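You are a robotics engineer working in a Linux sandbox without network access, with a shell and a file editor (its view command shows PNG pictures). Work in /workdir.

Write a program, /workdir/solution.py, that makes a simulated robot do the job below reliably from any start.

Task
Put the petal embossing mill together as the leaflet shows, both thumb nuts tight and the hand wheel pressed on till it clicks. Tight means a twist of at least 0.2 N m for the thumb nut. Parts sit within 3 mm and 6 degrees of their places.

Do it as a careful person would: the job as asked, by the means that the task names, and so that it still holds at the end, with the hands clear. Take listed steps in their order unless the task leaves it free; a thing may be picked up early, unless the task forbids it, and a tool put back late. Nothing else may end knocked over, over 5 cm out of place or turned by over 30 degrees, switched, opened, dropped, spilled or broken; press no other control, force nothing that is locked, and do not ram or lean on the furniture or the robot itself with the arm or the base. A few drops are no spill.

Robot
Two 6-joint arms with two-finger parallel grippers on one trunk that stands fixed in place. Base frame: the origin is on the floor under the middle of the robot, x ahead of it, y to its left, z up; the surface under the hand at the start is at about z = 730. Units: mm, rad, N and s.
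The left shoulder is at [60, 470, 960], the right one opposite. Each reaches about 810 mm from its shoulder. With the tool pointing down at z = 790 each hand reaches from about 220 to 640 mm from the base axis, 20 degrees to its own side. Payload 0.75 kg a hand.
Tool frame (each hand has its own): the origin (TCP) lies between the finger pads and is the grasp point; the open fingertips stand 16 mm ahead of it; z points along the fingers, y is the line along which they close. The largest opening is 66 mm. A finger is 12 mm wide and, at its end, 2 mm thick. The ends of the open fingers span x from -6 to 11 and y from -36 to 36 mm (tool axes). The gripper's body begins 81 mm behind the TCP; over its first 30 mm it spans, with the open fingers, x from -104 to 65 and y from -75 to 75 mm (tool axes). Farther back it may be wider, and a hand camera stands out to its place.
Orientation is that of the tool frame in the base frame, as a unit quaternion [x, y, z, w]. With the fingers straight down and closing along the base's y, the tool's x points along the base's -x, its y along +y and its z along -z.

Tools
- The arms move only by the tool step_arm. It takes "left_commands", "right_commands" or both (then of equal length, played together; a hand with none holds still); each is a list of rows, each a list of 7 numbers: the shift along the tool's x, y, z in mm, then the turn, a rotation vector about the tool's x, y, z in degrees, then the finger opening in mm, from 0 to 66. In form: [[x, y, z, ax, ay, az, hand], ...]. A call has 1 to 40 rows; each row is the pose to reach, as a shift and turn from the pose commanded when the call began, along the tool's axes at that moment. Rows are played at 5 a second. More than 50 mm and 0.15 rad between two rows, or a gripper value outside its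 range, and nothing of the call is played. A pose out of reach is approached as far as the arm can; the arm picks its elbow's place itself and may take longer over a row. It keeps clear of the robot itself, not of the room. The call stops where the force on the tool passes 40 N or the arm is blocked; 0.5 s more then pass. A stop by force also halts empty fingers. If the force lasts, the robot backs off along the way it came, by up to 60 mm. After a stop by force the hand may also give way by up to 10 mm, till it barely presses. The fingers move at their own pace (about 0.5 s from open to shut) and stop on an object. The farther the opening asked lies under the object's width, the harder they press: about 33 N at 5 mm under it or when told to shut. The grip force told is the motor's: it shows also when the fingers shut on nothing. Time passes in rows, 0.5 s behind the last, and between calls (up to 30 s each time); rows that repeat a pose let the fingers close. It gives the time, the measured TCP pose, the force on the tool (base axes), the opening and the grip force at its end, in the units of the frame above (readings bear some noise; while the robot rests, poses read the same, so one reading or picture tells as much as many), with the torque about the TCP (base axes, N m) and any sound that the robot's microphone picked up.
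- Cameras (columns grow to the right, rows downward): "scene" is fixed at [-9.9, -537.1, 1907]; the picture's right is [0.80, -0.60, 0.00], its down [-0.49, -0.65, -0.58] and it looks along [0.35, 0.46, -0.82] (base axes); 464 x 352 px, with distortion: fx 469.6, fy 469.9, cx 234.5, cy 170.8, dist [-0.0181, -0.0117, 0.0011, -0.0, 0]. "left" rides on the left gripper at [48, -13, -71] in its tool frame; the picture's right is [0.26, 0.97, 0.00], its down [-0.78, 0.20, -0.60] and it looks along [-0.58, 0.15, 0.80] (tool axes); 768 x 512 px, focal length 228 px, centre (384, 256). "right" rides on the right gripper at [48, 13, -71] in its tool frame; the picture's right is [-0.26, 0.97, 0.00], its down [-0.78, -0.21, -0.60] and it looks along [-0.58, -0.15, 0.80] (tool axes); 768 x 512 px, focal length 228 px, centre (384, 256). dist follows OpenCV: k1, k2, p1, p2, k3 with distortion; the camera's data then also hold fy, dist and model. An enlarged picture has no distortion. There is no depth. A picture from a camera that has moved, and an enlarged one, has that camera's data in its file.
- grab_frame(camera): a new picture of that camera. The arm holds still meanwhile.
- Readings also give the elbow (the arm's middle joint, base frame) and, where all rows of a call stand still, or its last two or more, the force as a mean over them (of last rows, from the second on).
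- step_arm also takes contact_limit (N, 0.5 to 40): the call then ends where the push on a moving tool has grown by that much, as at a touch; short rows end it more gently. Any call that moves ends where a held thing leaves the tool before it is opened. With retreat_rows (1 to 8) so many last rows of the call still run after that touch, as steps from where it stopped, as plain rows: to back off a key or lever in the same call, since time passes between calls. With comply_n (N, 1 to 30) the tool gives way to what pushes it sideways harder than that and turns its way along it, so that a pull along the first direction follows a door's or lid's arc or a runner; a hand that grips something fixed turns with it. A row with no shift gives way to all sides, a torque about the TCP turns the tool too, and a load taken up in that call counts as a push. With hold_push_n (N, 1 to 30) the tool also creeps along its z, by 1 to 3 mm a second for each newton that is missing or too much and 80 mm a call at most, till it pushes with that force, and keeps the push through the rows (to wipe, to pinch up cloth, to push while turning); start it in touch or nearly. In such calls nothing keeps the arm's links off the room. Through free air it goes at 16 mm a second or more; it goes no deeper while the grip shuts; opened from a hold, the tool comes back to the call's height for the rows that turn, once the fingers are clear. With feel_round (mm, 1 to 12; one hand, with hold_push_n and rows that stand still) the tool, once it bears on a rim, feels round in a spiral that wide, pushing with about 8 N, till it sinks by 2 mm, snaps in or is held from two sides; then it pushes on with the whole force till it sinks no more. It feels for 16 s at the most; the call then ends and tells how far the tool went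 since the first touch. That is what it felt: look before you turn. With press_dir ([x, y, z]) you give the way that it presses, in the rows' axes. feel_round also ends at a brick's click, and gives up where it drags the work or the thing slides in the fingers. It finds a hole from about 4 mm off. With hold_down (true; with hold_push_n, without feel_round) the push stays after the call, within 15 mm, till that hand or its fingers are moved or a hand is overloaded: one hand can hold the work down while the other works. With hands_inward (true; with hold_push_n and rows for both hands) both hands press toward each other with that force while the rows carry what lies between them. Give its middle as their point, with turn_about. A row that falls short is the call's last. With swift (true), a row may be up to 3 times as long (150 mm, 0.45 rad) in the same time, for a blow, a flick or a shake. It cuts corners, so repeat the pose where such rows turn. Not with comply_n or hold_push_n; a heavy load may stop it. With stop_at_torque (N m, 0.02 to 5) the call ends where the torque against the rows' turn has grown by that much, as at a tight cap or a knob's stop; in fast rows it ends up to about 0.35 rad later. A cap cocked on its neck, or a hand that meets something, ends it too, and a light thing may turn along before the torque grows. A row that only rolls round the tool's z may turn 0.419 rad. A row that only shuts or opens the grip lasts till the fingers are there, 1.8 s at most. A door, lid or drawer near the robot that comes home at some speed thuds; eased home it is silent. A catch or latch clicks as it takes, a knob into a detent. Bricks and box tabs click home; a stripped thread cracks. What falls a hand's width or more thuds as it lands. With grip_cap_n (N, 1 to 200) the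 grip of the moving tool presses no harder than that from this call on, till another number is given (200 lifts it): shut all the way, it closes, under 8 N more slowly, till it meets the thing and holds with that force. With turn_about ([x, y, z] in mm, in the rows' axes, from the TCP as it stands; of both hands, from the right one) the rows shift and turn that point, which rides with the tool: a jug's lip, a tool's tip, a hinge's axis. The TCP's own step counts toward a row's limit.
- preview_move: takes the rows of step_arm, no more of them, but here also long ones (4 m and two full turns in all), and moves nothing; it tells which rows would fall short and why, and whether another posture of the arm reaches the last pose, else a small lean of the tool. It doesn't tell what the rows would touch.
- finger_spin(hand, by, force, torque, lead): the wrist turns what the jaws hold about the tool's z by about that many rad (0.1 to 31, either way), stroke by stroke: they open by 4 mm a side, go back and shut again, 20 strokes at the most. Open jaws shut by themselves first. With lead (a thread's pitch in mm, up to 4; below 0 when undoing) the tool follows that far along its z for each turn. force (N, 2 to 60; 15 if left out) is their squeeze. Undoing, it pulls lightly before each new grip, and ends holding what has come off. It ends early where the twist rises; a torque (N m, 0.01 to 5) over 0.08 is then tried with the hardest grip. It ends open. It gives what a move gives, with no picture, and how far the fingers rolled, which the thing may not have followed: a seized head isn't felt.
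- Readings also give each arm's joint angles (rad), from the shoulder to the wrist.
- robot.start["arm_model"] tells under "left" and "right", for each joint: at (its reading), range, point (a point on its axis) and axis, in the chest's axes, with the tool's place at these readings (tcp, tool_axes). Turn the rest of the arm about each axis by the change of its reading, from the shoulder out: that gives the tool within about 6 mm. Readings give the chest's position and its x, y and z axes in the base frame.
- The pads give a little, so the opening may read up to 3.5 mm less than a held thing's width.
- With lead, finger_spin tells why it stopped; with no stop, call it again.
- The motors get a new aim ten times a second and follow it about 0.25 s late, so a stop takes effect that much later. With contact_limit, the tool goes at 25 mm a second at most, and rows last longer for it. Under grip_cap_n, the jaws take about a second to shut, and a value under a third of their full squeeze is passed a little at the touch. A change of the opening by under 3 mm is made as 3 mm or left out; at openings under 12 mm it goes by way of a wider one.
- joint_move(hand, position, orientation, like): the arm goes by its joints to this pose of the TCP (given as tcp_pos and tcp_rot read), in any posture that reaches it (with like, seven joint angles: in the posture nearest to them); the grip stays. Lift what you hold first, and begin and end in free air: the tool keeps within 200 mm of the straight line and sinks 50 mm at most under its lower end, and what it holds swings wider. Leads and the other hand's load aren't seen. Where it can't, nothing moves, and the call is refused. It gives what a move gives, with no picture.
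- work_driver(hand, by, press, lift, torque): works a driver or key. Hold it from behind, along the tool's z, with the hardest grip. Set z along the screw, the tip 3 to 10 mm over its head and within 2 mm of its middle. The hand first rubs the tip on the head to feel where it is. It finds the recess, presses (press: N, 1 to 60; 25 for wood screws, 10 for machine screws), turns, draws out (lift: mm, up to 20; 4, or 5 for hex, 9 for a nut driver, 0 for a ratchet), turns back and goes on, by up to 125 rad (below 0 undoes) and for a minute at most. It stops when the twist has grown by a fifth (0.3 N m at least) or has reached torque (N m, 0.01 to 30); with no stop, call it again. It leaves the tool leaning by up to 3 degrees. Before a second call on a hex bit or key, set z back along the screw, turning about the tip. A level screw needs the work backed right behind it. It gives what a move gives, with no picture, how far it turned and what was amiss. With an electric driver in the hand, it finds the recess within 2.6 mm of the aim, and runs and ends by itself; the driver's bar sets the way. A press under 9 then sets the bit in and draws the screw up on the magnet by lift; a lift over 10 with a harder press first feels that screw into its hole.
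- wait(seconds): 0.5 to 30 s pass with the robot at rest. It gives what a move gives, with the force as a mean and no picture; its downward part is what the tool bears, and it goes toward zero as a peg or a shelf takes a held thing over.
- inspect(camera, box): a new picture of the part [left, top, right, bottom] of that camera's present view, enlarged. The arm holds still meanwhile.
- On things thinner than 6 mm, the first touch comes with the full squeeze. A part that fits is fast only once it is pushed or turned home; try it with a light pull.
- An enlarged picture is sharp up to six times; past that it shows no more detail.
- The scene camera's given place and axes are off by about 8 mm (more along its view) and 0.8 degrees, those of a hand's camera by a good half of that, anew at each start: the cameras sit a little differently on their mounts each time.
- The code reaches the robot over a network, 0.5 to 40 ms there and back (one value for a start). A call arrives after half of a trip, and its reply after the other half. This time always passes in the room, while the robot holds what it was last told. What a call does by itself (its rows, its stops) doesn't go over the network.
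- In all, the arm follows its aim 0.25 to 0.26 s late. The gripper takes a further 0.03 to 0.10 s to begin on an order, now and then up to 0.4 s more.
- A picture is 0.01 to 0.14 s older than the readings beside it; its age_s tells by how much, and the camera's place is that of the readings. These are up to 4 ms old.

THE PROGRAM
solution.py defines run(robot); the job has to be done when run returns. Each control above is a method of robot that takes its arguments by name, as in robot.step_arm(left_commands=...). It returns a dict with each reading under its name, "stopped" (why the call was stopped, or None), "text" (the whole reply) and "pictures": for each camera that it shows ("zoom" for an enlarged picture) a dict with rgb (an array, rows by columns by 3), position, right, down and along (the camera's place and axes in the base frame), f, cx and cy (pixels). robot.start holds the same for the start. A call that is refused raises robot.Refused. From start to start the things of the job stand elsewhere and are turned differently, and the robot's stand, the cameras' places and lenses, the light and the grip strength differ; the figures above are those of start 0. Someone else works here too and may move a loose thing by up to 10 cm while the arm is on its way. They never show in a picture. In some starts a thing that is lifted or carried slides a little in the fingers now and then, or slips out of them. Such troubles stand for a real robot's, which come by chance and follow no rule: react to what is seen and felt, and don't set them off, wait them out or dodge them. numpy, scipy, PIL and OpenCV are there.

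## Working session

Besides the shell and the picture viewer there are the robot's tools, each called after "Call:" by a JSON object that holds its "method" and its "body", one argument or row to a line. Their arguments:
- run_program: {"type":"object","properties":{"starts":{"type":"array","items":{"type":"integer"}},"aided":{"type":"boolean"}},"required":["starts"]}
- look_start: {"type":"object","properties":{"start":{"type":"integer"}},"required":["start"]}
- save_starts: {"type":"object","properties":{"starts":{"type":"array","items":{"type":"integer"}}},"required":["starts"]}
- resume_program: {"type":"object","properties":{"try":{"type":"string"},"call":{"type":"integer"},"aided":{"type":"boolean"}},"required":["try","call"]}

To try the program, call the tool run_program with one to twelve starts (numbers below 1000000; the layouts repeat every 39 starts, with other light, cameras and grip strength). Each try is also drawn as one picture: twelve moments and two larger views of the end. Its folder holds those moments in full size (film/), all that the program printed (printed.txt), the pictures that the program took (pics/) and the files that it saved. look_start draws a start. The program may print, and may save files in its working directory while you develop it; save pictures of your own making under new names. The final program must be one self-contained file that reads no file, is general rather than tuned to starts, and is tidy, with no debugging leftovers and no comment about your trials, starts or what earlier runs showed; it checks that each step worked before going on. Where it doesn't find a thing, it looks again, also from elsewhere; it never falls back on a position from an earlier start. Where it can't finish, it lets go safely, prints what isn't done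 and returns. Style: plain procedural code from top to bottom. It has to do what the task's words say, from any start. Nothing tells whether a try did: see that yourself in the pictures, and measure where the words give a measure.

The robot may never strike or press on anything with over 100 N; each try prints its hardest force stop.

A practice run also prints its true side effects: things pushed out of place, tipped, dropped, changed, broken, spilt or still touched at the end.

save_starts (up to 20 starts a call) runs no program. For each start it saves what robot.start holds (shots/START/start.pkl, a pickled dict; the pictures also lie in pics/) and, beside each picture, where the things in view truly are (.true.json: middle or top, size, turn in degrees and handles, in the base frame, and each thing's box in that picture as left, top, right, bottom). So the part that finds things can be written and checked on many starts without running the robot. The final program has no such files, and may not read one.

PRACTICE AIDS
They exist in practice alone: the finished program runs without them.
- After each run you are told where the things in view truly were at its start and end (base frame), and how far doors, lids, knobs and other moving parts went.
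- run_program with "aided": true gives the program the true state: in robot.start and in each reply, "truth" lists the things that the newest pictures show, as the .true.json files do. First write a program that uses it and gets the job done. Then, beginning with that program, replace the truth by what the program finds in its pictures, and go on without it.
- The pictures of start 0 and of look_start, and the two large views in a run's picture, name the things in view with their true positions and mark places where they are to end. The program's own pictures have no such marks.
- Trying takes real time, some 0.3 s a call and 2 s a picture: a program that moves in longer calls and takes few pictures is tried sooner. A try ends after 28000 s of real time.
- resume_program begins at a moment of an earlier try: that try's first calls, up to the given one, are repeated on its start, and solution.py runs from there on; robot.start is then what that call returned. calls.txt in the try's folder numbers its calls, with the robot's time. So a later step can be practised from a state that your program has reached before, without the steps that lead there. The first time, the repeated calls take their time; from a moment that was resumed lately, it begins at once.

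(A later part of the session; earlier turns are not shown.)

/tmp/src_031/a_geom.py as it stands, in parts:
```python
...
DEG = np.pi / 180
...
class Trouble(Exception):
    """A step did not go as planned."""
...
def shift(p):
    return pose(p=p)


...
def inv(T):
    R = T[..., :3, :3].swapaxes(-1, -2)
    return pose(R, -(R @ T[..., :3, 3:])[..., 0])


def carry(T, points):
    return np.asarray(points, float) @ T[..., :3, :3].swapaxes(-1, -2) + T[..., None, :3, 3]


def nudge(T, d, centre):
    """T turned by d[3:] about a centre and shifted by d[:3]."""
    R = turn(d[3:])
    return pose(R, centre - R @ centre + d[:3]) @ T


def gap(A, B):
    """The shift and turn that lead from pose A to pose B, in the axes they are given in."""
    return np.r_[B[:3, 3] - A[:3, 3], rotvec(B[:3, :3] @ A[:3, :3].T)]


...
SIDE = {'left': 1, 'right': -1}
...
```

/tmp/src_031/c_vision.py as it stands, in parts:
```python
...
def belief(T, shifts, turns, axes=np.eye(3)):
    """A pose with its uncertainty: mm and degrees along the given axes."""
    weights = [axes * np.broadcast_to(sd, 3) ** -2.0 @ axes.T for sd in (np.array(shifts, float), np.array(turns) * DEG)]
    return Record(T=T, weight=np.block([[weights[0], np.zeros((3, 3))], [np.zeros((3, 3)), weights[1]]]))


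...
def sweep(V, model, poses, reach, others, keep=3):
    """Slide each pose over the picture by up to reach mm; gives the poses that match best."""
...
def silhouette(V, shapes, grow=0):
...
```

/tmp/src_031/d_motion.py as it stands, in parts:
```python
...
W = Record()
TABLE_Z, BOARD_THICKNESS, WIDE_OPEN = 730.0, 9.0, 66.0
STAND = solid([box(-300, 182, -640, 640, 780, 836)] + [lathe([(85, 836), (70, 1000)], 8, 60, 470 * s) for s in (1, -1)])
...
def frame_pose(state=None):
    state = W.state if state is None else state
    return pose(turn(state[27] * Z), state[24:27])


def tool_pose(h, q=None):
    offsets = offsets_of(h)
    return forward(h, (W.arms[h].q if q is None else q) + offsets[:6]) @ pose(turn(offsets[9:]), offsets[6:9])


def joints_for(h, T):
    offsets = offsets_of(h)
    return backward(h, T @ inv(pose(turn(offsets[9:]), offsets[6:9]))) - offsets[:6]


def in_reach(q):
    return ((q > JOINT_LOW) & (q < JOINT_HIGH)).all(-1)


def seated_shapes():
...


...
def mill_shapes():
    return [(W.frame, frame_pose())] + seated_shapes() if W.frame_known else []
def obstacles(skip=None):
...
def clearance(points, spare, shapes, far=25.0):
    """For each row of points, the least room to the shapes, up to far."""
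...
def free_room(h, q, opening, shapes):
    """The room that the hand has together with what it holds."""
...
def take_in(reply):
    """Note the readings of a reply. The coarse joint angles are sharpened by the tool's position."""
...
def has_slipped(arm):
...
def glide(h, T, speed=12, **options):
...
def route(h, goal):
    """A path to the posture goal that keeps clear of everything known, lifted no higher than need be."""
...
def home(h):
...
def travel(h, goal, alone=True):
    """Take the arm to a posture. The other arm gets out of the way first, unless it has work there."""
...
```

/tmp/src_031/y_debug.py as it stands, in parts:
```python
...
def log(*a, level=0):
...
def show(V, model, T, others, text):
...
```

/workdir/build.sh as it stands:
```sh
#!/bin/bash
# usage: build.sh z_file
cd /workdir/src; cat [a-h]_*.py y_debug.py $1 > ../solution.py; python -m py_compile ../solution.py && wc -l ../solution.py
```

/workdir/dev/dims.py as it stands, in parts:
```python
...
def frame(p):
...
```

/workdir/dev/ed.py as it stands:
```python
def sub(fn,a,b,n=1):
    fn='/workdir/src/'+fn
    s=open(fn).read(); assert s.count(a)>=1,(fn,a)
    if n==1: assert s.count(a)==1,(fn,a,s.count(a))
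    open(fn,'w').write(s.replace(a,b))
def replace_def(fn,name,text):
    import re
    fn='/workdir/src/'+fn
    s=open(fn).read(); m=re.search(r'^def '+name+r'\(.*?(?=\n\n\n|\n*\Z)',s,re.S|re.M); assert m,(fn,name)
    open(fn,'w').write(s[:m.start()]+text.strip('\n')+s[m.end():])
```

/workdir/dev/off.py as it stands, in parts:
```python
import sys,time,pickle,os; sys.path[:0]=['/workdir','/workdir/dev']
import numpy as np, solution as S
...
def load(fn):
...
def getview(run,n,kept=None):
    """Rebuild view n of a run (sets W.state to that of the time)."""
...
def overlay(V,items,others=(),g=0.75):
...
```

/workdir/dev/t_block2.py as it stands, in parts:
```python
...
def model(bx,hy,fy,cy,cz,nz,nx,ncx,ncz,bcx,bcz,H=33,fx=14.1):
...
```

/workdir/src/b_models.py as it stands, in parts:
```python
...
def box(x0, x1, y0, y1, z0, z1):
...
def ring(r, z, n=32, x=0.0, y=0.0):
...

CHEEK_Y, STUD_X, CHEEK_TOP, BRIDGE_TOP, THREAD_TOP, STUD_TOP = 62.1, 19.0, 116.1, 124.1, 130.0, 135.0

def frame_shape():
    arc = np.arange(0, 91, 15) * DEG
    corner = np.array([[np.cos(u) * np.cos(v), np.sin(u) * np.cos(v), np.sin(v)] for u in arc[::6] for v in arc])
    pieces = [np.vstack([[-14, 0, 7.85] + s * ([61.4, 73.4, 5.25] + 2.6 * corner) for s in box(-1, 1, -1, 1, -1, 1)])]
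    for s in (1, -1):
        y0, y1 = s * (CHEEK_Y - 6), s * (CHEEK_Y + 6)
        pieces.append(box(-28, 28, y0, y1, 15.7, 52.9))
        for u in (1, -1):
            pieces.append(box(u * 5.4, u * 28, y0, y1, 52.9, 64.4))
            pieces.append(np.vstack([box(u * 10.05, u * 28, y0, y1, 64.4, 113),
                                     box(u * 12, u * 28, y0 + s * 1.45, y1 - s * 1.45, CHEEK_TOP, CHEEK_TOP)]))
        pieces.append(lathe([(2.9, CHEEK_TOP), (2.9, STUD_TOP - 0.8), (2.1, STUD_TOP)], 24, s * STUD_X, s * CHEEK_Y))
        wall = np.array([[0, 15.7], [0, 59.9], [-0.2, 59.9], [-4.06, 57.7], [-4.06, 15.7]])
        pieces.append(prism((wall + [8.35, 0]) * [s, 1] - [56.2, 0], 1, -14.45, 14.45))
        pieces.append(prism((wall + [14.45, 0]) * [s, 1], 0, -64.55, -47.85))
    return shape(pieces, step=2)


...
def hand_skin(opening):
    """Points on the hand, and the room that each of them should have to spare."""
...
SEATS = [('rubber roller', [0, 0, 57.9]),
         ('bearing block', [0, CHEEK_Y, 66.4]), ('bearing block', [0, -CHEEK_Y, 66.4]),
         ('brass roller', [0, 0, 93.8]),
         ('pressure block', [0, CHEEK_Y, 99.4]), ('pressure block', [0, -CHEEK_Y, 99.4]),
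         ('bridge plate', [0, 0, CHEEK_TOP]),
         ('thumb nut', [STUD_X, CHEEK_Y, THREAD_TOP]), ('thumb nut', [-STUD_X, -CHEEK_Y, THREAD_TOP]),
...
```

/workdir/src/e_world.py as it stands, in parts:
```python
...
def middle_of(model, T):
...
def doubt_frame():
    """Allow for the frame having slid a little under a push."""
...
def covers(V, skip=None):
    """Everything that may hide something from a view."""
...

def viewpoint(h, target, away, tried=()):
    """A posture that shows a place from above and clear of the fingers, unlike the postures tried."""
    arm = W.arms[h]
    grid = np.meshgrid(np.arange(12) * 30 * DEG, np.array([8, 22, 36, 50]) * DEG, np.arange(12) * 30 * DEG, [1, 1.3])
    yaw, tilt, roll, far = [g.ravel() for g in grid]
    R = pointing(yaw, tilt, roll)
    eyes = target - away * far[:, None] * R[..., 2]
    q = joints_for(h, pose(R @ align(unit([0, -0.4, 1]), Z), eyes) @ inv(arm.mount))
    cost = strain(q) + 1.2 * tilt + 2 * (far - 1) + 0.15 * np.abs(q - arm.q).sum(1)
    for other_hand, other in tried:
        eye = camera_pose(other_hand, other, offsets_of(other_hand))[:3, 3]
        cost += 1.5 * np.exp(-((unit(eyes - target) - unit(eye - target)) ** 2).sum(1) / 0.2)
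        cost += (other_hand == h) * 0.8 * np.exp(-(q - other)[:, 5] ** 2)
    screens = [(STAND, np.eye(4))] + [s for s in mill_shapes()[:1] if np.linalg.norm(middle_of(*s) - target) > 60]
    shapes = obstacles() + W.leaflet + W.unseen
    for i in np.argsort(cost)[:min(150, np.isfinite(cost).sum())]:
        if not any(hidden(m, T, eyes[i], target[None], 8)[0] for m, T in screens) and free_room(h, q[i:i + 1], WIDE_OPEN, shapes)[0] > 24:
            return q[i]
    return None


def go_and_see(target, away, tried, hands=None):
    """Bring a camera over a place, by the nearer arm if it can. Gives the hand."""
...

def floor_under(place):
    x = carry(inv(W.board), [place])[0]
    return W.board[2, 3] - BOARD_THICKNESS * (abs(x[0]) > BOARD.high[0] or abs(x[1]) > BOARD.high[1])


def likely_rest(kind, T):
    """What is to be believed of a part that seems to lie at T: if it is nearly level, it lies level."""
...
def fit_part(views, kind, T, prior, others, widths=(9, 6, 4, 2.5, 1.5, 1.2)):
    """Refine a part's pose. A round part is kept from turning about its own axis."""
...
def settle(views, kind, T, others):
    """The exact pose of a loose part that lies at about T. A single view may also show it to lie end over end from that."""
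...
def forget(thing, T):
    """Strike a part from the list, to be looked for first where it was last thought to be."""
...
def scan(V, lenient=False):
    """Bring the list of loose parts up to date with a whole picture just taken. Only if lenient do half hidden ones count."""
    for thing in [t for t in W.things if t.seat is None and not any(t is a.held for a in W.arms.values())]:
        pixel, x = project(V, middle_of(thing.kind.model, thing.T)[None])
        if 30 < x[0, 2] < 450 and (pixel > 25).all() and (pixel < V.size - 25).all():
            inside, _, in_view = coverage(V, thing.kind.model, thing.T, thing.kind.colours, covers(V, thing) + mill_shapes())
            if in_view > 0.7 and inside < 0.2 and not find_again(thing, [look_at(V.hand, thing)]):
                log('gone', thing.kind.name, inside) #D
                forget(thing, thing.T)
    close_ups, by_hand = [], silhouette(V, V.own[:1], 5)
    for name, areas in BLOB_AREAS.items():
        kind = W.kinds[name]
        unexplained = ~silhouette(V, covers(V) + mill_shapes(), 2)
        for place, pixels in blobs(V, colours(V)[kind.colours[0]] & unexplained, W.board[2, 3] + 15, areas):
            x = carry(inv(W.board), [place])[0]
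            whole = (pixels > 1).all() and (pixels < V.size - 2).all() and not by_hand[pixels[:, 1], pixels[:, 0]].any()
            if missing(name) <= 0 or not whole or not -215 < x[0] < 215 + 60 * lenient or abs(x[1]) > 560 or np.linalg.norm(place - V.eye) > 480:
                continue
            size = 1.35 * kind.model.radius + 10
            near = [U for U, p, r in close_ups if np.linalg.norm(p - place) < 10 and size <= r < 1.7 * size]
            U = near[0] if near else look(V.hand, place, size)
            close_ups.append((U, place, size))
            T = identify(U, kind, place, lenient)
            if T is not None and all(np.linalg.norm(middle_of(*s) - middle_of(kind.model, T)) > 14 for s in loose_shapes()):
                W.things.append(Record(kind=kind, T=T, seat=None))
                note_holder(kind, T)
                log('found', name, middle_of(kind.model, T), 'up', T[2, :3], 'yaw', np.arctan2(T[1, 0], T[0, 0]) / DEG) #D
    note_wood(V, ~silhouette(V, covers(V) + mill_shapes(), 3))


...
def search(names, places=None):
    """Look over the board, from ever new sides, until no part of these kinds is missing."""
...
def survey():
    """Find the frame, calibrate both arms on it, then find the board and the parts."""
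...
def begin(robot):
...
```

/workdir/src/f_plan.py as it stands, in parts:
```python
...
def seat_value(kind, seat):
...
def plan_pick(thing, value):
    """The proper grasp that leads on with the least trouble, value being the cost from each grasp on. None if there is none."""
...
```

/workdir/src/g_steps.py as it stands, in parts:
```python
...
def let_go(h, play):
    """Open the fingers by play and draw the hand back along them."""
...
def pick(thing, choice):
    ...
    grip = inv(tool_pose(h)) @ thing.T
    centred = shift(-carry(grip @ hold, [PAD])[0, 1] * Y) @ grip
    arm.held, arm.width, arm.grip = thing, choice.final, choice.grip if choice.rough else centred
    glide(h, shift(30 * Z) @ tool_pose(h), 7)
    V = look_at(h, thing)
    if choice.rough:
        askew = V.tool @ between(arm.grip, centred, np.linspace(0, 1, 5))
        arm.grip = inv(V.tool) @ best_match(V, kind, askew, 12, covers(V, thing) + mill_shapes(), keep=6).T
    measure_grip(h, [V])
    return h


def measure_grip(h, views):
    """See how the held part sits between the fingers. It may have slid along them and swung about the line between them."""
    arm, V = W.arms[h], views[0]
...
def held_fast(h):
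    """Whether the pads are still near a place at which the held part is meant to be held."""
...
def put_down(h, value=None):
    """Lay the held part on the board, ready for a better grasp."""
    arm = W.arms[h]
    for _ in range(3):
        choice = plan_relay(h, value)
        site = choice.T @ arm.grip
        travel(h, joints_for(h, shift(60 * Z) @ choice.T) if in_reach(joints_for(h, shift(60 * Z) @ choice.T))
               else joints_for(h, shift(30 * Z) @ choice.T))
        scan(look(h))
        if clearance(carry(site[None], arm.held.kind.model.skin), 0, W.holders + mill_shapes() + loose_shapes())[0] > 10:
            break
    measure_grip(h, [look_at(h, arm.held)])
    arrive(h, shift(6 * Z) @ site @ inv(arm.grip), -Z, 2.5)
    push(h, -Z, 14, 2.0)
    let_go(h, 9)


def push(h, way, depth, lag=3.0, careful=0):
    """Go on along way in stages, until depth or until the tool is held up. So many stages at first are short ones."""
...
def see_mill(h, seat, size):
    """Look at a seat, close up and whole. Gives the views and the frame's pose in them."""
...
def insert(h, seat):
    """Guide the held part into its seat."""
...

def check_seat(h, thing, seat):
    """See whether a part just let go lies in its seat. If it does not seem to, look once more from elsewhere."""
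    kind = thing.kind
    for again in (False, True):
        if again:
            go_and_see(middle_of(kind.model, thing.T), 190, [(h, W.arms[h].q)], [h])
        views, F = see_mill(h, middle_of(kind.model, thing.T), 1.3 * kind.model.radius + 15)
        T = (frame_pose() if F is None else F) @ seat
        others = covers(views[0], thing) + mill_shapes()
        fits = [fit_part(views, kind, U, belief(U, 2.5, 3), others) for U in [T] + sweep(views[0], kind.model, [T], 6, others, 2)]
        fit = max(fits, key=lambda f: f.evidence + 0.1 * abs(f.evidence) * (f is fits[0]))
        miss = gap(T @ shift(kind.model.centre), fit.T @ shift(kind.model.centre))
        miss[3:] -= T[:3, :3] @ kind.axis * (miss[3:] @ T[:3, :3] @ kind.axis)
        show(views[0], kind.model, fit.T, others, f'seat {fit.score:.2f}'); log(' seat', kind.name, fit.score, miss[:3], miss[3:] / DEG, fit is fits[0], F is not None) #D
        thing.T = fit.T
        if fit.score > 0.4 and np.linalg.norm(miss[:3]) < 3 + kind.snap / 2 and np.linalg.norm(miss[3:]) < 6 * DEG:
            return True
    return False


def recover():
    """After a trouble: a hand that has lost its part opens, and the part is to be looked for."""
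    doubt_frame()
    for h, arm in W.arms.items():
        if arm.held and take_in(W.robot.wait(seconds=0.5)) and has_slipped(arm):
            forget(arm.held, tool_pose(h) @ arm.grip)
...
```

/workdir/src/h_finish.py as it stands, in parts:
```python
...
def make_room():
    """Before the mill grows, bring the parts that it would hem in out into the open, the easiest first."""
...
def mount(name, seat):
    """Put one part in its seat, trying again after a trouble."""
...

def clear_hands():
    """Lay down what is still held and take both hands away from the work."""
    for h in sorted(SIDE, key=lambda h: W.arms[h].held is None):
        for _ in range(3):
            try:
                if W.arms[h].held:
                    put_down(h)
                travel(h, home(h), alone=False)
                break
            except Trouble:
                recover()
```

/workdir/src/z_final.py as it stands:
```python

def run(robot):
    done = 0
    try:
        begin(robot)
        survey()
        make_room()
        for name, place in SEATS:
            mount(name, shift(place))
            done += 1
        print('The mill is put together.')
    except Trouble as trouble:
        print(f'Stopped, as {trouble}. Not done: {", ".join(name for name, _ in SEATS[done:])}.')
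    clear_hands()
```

View /tmp/m.jpg

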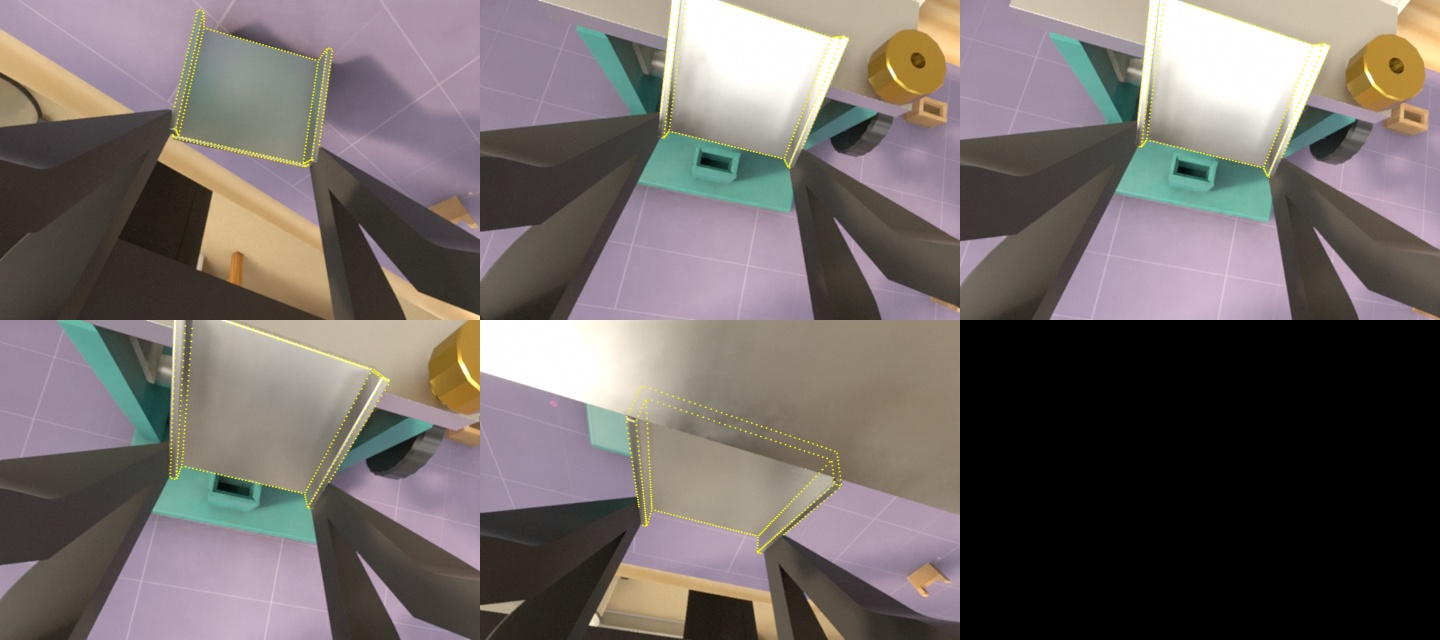

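```bash
cd /workdir; cat > /tmp/e3.py <<'EOF'
import sys; sys.path.insert(0,'/workdir/dev')
from ed import *
sub('g_steps.py','''    measure_grip(h, [V])
    return h
''','''    measure_grip(h, [V])
    if not choice.rough and not held_fast(h):
        set_down(h, 30)
        raise Trouble(f'the {kind.name} has slid in the fingers')
    return h
''')
sub('g_steps.py','''    push(h, -Z, 14, 2.0)
    let_go(h, 9)
''','''    set_down(h, 14)


def set_down(h, depth):
    """Lower the held part until it is borne, and let go of it."""
    push(h, -Z, depth, 2.0)
    let_go(h, 9)
''')
replace_def('g_steps.py','check_seat','''def check_seat(h, thing, seat):
    """See whether a part just let go lies in its seat. If it does not seem to, look once more from elsewhere, and all round the seat."""
    kind = thing.kind
    for again in (False, True):
        if again:
            h = go_and_see(middle_of(kind.model, thing.T), 190, [(h, W.arms[h].q)], [h, W.arms[h].other])
        views, F = see_mill(h, middle_of(kind.model, thing.T), 1.3 * kind.model.radius + 15)
        T = (frame_pose() if F is None else F) @ seat
        others, centre = covers(views[0], thing) + mill_shapes(), middle_of(kind.model, T)
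        starts = [T] + sweep(views[0], kind.model, [T], 6, others, 2)
        fits = [fit_part(views, kind, U, belief(U, 2.5, 3), others) for U in starts]
        if again and max(f.score for f in fits) < 0.55:
            tilts = np.vstack([ring(a * DEG, 0, 8) for a in (0.1, 20, 40)])
            askew = [nudge(T, np.r_[0, 0, z, tilt], centre) for tilt in tilts for z in (-12, 8)]
            fits += [fit_part(views, kind, U, belief(U, 6, 8), others) for U in sweep(views[0], kind.model, askew, 25, others, 8)]
            fits = [f for f in fits if f is fits[0] or f.score > 0.55 or f.T is not None]
        fit = max(fits, key=lambda f: f.evidence + 0.1 * abs(f.evidence) * (f is fits[0]))
        miss = gap(T @ shift(kind.model.centre), fit.T @ shift(kind.model.centre))
        miss[3:] -= T[:3, :3] @ kind.axis * (miss[3:] @ T[:3, :3] @ kind.axis)
        show(views[0], kind.model, fit.T, others, f'seat {fit.score:.2f}'); log(' seat', kind.name, fit.score, miss[:3], miss[3:] / DEG, fit is fits[0], F is not None) #D
        thing.T = fit.T
        if fit.score > 0.4 and np.linalg.norm(miss[:3]) < 3 + kind.snap / 2 and np.linalg.norm(miss[3:]) < 6 * DEG:
            return True
    return False
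''')
sub('g_steps.py','''            fits += [fit_part(views, kind, U, belief(U, 6, 8), others) for U in sweep(views[0], kind.model, askew, 25, others, 8)]
            fits = [f for f in fits if f is fits[0] or f.score > 0.55 or f.T is not None]
''','''            more = [fit_part(views, kind, U, belief(U, 6, 8), others) for U in sweep(views[0], kind.model, askew, 25, others, 8)]
            fits += [f for f in more if f.score > 0.6]
''')
EOF
python3 /tmp/e3.py; ./build.sh z_test2.py; cat > dev/t_seat36.py <<'EOF'
from off import *
run='034_start36'; d=load(f'/workdir/runs/{run}/state.pkl'); fits=d['fits']; kept=d['kept']
kind=W.kinds['feed table']; thing=Record(kind=kind,T=fits[243][2],seat=None); W.things.append(thing)
seq=[[230,231],[232,233]]
def fake(h,c,s):
    global Vs
    Vs=[getview(run,n,kept) for n in seq.pop(0)]; return Vs,None
S.see_mill=fake; S.go_and_see=lambda *a:'left'
print(check_seat('left',thing,shift(SEATS[10][1])))
print(carry(inv(frame_pose()),[middle_of(kind.model,thing.T)]))
ims=[cv2.resize(overlay(Vs[0],[(kind.model,thing.T)],covers(Vs[0],thing)+mill_shapes()),(480,320))]
c=plan_pick(thing,seat_value(kind,shift(SEATS[10][1]))); print(c and (c.h,c.cost))
run='034_start37'; d=load(f'/workdir/runs/{run}/state.pkl'); fits=d['fits']; kept=d['kept']
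kind=W.kinds['thumb nut']; thing=[t for t in W.things if t.kind is kind and t.T[1,3]>0][0]
for k in (156,157,158,161,162,177,178):
    V=getview(run,fits[k][0],kept); T=fits[k][2]
    U=settle([V],kind,T,covers(V,thing)+mill_shapes()); print(k,'flipped',(U[:3,2]@T[:3,2])<0)
    ims.append(cv2.resize(overlay(V,[(kind.model,U)],covers(V,thing)),(480,320)))
ims.append(ims[0]*0)
cv2.imwrite('/tmp/m.jpg',np.vstack([np.hstack(ims[k:k+3]) for k in (0,3,6)]))
tg=carry(frame_pose(),[[STUD_X,CHEEK_Y,132]])[0]
for away in (130,150,190,250):
    for h in SIDE: print(away,h,viewpoint(h,tg,away,[]))
EOF
cd dev; python3 t_seat36.py
```

```text
2191 ../solution.py
 seat feed table 0.79 [14.35  0.76 -9.19] [ 2.82  2.18 -0.77] False False
 seat feed table 0.71 [13.15 -1.21 -9.78] [-1.56  3.32 -0.4 ] False False
False
[[-43.06  -1.35  52.22]]
direct feed table ('left', np.float64(0.685196526014515)) seat [0.14  inf]
('left', np.float64(0.685196526014515))
   settle [182, 383] [np.float64(0.65), np.float64(0.79)]
156 flipped True
   settle [185, 582] [np.float64(0.62), np.float64(0.95)]
157 flipped True
   settle [181, 558] [np.float64(0.62), np.float64(0.96)]
158 flipped True
   settle [402, 610] [np.float64(0.81), np.float64(0.92)]
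161 flipped True
   settle [357, 605] [np.float64(0.78), np.float64(0.92)]
162 flipped True
   settle [456, 495] [np.float64(0.83), np.float64(0.76)]
177 flipped True
   settle [478, 510] [np.float64(0.84), np.float64(0.76)]
178 flipped True
130 left None
130 right None
150 left None
150 right None
190 left None
190 right None
250 left None
250 right None
```

```bash
cd /workdir; cat > /tmp/e4.py <<'EOF'
import sys; sys.path.insert(0,'/workdir/dev')
from ed import *
sub('e_world.py','''    screens = [(STAND, np.eye(4))] + [s for s in mill_shapes()[:1] if np.linalg.norm(middle_of(*s) - target) > 60]
''','''    screens = [(STAND, np.eye(4))] + ([] if on_mill(target) else mill_shapes()[:1])
''')
sub('e_world.py','''def viewpoint(''','''def on_mill(place):
    x = carry(inv(frame_pose()), [place])[0]
    return W.frame_known and (x > W.frame.low - 5)[:2].all() and (x < W.frame.high + 20 * Y)[:2].all() or False


def viewpoint(''')
sub('e_world.py','''    return W.frame_known and (x > W.frame.low - 5)[:2].all() and (x < W.frame.high + 20 * Y)[:2].all() or False
''','''    return ((x > W.frame.low - 2) & (x < W.frame.high + 2))[:2].all()
''')
sub('e_world.py','''def floor_under(place):
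    x = carry(inv(W.board), [place])[0]
''','''def floor_under(place):
    if on_mill(place):
        return W.board[2, 3] + BASE_TOP
    x = carry(inv(W.board), [place])[0]
''')
sub('b_models.py','CHEEK_Y, STUD_X, CHEEK_TOP, BRIDGE_TOP, THREAD_TOP, STUD_TOP = 62.1, 19.0, 116.1, 124.1, 130.0, 135.0',
 'CHEEK_Y, STUD_X = 62.1, 19.0\nBASE_TOP, CHEEK_TOP, BRIDGE_TOP, THREAD_TOP, STUD_TOP = 15.7, 116.1, 124.1, 130.0, 135.0')
sub('b_models.py','box(-28, 28, y0, y1, 15.7, 52.9)','box(-28, 28, y0, y1, BASE_TOP, 52.9)')
sub('b_models.py','[[0, 15.7], [0, 59.9], [-0.2, 59.9], [-4.06, 57.7], [-4.06, 15.7]]','[[0, BASE_TOP], [0, 59.9], [-0.2, 59.9], [-4.06, 57.7], [-4.06, BASE_TOP]]')
EOF
python3 /tmp/e4.py; ./build.sh z_test2.py; cd dev; python3 t_seat36.py | tail -8; grep -n "floor_under" ../src/*.py | cut -c1-150; cat > t_twin.py <<'EOF'
from off import *
import re
for run in sorted(os.path.basename(r) for r in glob.glob('/workdir/runs/03[14]_start*')):
    try: d=load(f'/workdir/runs/{run}/state.pkl')
    except Exception as e: continue
    fits,kept=d['fits'],d['kept']; kind=W.kinds['thumb nut']; out=[]; step=''
    things=W.things; W.things=[]
    for a in W.arms.values(): a.held=None
    for l in open(f'/workdir/runs/{run}/log.txt'):
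        if '=====' in l: step=l
        m=re.search(r'show (\d+) v(\d+) (again|thumb n) ([\d.]+) ([\d.]+)',l)
        if m and (('thumb' in step and m[3]=='again') or m[3]!='again') and float(m[5])>0.45:
            V=getview(run,int(m[2]),kept); T=fits[int(m[1])][2]; o=covers(V)+mill_shapes()
            f=[fit_part([V],kind,U,likely_rest(kind,U),o,(4,2.5,1.5,1.2)).evidence for U in (T,T@kind.twins[0])]
            out.append(f'{m[1]}:{f[0]-f[1]:.0f}')
    print(run,' '.join(out))
EOF
timeout 500 python3 t_twin.py
```

```text
2199 ../solution.py
130 left [0.33 0.68 1.07 0.34 1.23 1.46]
130 right None
150 left [0.33 0.66 1.04 0.33 1.28 1.48]
150 right [0.84 0.95 0.91 0.89 0.28 1.9 ]
190 left [0.36 0.59 1.03 0.25 1.32 1.54]
190 right [0.75 0.81 1.04 1.05 0.5  1.21]
250 left [0.36 0.46 1.06 0.24 1.33 2.09]
250 right [0.75 0.79 1.06 1.05 0.49 1.2 ]
../src/e_world.py:205:def floor_under(place):
../src/e_world.py:220:    height = carry(level, kind.model.corners)[:, 2].min() - floor_under(centre)
../src/e_world.py:257:    lying = shift(np.r_[place[:2], floor_under(place) + kind.lifted / 2]) @ turns_about(Z, int(16 + 0.55 * model.radius))[:, Non
../src/f_plan.py:199:    foot = np.r_[skin[:, :2].mean(0), floor_under(skin.mean(0)) + 7]
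031_start13 8:167 15:294 150:334 151:356 190:365 191:386
031_start20 7:114 18:233 125:396 126:382 165:256 166:378
031_start21 18:253 20:246 138:359 139:399 169:376 170:370
031_start22 8:242 9:142 125:345 126:358 164:319 165:332
031_start23 8:123 9:23 109:170 143:383 144:370 191:243 192:235 193:238 194:243 195:239 196:230 197:242
031_start24 6:184 7:204 145:520 146:361 180:373 181:375
031_start25 8:244 18:166 19:180 124:341 125:369 161:248 162:372
031_start26 12:164 16:129 128:320 129:509 167:388 168:503
031_start27 14:227 15:90 121:324 122:331 152:197 153:198 156:283 157:319
031_start28 10:319 13:114
031_start47 7:204 8:120 127:350 128:346 162:380 163:346
031_start8 7:224 8:143 124:378 125:396 159:376 160:357
034_start23 8:111 9:239 29:212 144:367 145:401 191:409 192:371
034_start28 10:303 14:100 159:358 160:330 199:348 200:341
034_start29 8:174 21:218 138:347 139:374 177:407 178:337
034_start30 6:240 7:150 135:296 136:344 183:371 184:392
034_start31 9:237 10:122 132:393 133:393 163:404 164:385
034_start32 8:107 18:219 128:342 129:321 168:326 169:369
034_start33 18:251 19:236 135:385 136:369 175:357 176:354
034_start34 6:322 7:169 132:391 133:397 163:385 164:386
034_start35 7:262 20:265 141:366 142:368 172:337 173:357
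034_start36 6:261 13:294 145:342 146:322 176:361 177:263
034_start37 18:174 19:275 29:-161 156:-201 157:-396 158:-376 161:-208 162:-248 177:-39 178:-32 209:-117 227:-64
034_start38 7:283 8:121 126:380 127:383 163:381 164:513
```

```bash
cd /workdir; cat > /tmp/e5.py <<'EOF'
import sys; sys.path.insert(0,'/workdir/dev')
from ed import *
sub('e_world.py','''        unexplained = ~silhouette(V, covers(V) + mill_shapes(), 2)
        for place''','''        unexplained = ~silhouette(V, covers(V) + (seated_shapes() if lenient else mill_shapes()), 2)
        for place''')
sub('e_world.py','Only if lenient do half hidden ones count."""','Only if lenient do half hidden ones count,\n    and those that lie on the frame.\n    """')
replace_def('g_steps.py','recover','''def back_out(h):
    """Move a hand that is caught a little way to where it has most room."""
    arm, shapes = W.arms[h], obstacles()
    if free_room(h, arm.q[None], arm.opening, shapes)[0] < 1:
        shifts = np.vstack([ring(30, 0, 12), ring(21, 21, 8), [30 * Z]])
        q = joints_for(h, shift(np.vstack([shifts * s for s in (0.2, 0.5, 1)])) @ tool_pose(h))
        room = np.where(in_reach(q), np.minimum(free_room(h, q, arm.opening, shapes), 8), -99).reshape(3, -1)
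        log('back out', shifts[np.argmax(room.sum(0) + 4 * room.min(0))], room[:, np.argmax(room.sum(0) + 4 * room.min(0))]) #D
        glide(h, shift(shifts[np.argmax(room.sum(0) + 4 * room.min(0))]) @ tool_pose(h), 5)


def recover():
    """After a trouble: a hand that has lost its part opens, and the part is to be looked for. A hand that is caught backs out."""
    doubt_frame()
    for h, arm in W.arms.items():
        if arm.held and take_in(W.robot.wait(seconds=0.5)) and has_slipped(arm):
            forget(arm.held, tool_pose(h) @ arm.grip)
            arm.held, arm.fingers = None, WIDE_OPEN
        try:
            back_out(h)
        except Trouble:
            continue
''')
replace_def('h_finish.py','clear_hands','''def clear_hands():
    """Lay down what is still held, at worst on the spot, and take both hands away from the work."""
    for h in sorted(SIDE, key=lambda h: W.arms[h].held is None):
        for attempt in range(6):
            try:
                if W.arms[h].held and attempt < 2:
                    put_down(h)
                if W.arms[h].held:
                    set_down(h, 250 if attempt < 4 else 1)
                travel(h, home(h), alone=False)
                break
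            except Trouble:
                recover()
''')
open('/workdir/src/z_final.py','w').write('''

def run(robot):
    done = 0
    begin(robot)
    try:
        survey()
        make_room()
        for name, place in SEATS:
            mount(name, shift(place))
            done += 1
        print('The mill is put together.')
    except Trouble as trouble:
        print(f'Stopped, as {trouble}. Not done: {", ".join(name for name, _ in SEATS[done:])}.')
    finally:
        clear_hands()
''')
EOF
python3 /tmp/e5.py; ./build.sh z_test2.py; cat > dev/t_back.py <<'EOF'
from off import *
d=load('/workdir/runs/034_start35/state.pkl')
S.glide=lambda h,T,s: (print('glide',gap(tool_pose(h),T)[:3]), setattr(W.arms[h],'q',joints_for(h,T)))
for h in SIDE:
    print(h,W.arms[h].held and W.arms[h].held.kind.name, free_room(h,W.arms[h].q[None],W.arms[h].opening,obstacles()))
    back_out(h)
print(len(route('left',home('left'))))
EOF
cd dev; python3 t_back.py; cd ..; python3 dev/cp.py 034_start35 034_start36 034_start37
```

```text
2218 ../solution.py
left feed table [-5.63]
back out [ 0. 30.  0.] [-5.63 -5.71 -5.63]
glide [ 0. 30.  0.]
right None [25.]
87
034_start35 checkpoint 0 call ['74']
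034_start35 checkpoint 1 call ['136']
034_start35 checkpoint 2 call ['174']
034_start35 checkpoint 3 call ['216']
034_start35 checkpoint 4 call ['251']
034_start35 checkpoint 5 call ['293']
034_start35 checkpoint 6 call ['356']
034_start35 checkpoint 7 call ['403']
034_start35 checkpoint 8 call ['528']
034_start35 checkpoint 9 call ['684']
034_start35 checkpoint 10 call ['732']
034_start36 checkpoint 0 call ['51']
034_start36 checkpoint 1 call ['130']
034_start36 checkpoint 2 call ['170']
034_start36 checkpoint 3 call ['225']
034_start36 checkpoint 4 call ['285']
034_start36 checkpoint 5 call ['379']
034_start36 checkpoint 6 call ['441']
034_start36 checkpoint 7 call ['486']
034_start36 checkpoint 8 call ['601']
034_start36 checkpoint 9 call ['730']
034_start36 checkpoint 10 call ['782']
034_start37 checkpoint 0 call ['88']
034_start37 checkpoint 1 call ['130']
034_start37 checkpoint 2 call ['198']
034_start37 checkpoint 3 call ['265']
034_start37 checkpoint 4 call ['323']
034_start37 checkpoint 5 call ['401']
034_start37 checkpoint 6 call ['460']
034_start37 checkpoint 7 call ['500']
```

```bash
cd /workdir; cat > /tmp/e6.py <<'EOF'
import sys; sys.path.insert(0,'/workdir/dev')
from ed import *
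replace_def('g_steps.py','back_out','''def back_out(h):
    """Move a hand that is caught a little way, so that it and its part rub against as little as may be."""
    arm, here, shapes = W.arms[h], tool_pose(h), obstacles()
    if free_room(h, arm.q[None], arm.opening, shapes)[0] < 1:
        skin = np.vstack([hand_skin(arm.opening)[0]] + ([carry(arm.grip, arm.held.kind.model.skin)] if arm.held else []))
        shifts = np.vstack([ring(30, 0, 12), ring(21, 21, 8), [30 * Z]])
        points = carry(here, skin) + shifts[:, None, None] * np.array([0.2, 0.5, 1])[:, None, None]
        room = clearance(points.reshape(-1, 1, 3), 0, shapes, 3.0).reshape(len(shifts), -1).mean(1)
        goals = shift(shifts) @ here
        log('back out', shifts[np.argmax(room + in_reach(joints_for(h, goals)))], (3 - room) * 1000) #D
        glide(h, goals[np.argmax(room + in_reach(joints_for(h, goals)))], 5)
''')
EOF
python3 /tmp/e6.py; ./build.sh z_test2.py; cd dev; python3 t_back.py
```

```text
2220 ../solution.py
left feed table [-5.63]
back out [15.   25.98  0.  ] [177.63 249.33 263.93 299.63 333.37 538.38 496.49 714.82 353.25 209.52 177.23 117.92 146.33 276.53 270.02 387.8  389.49 368.93 167.84 130.84 234.61]
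glide [15.   25.98  0.  ]
right None [25.]
84
```

```bash
cd /workdir; ./build.sh z_test2.py; cp solution.py dev/sol_035.py; python3 -m pyflakes solution.py 2>/dev/null | head
```

```text
2220 ../solution.py
```

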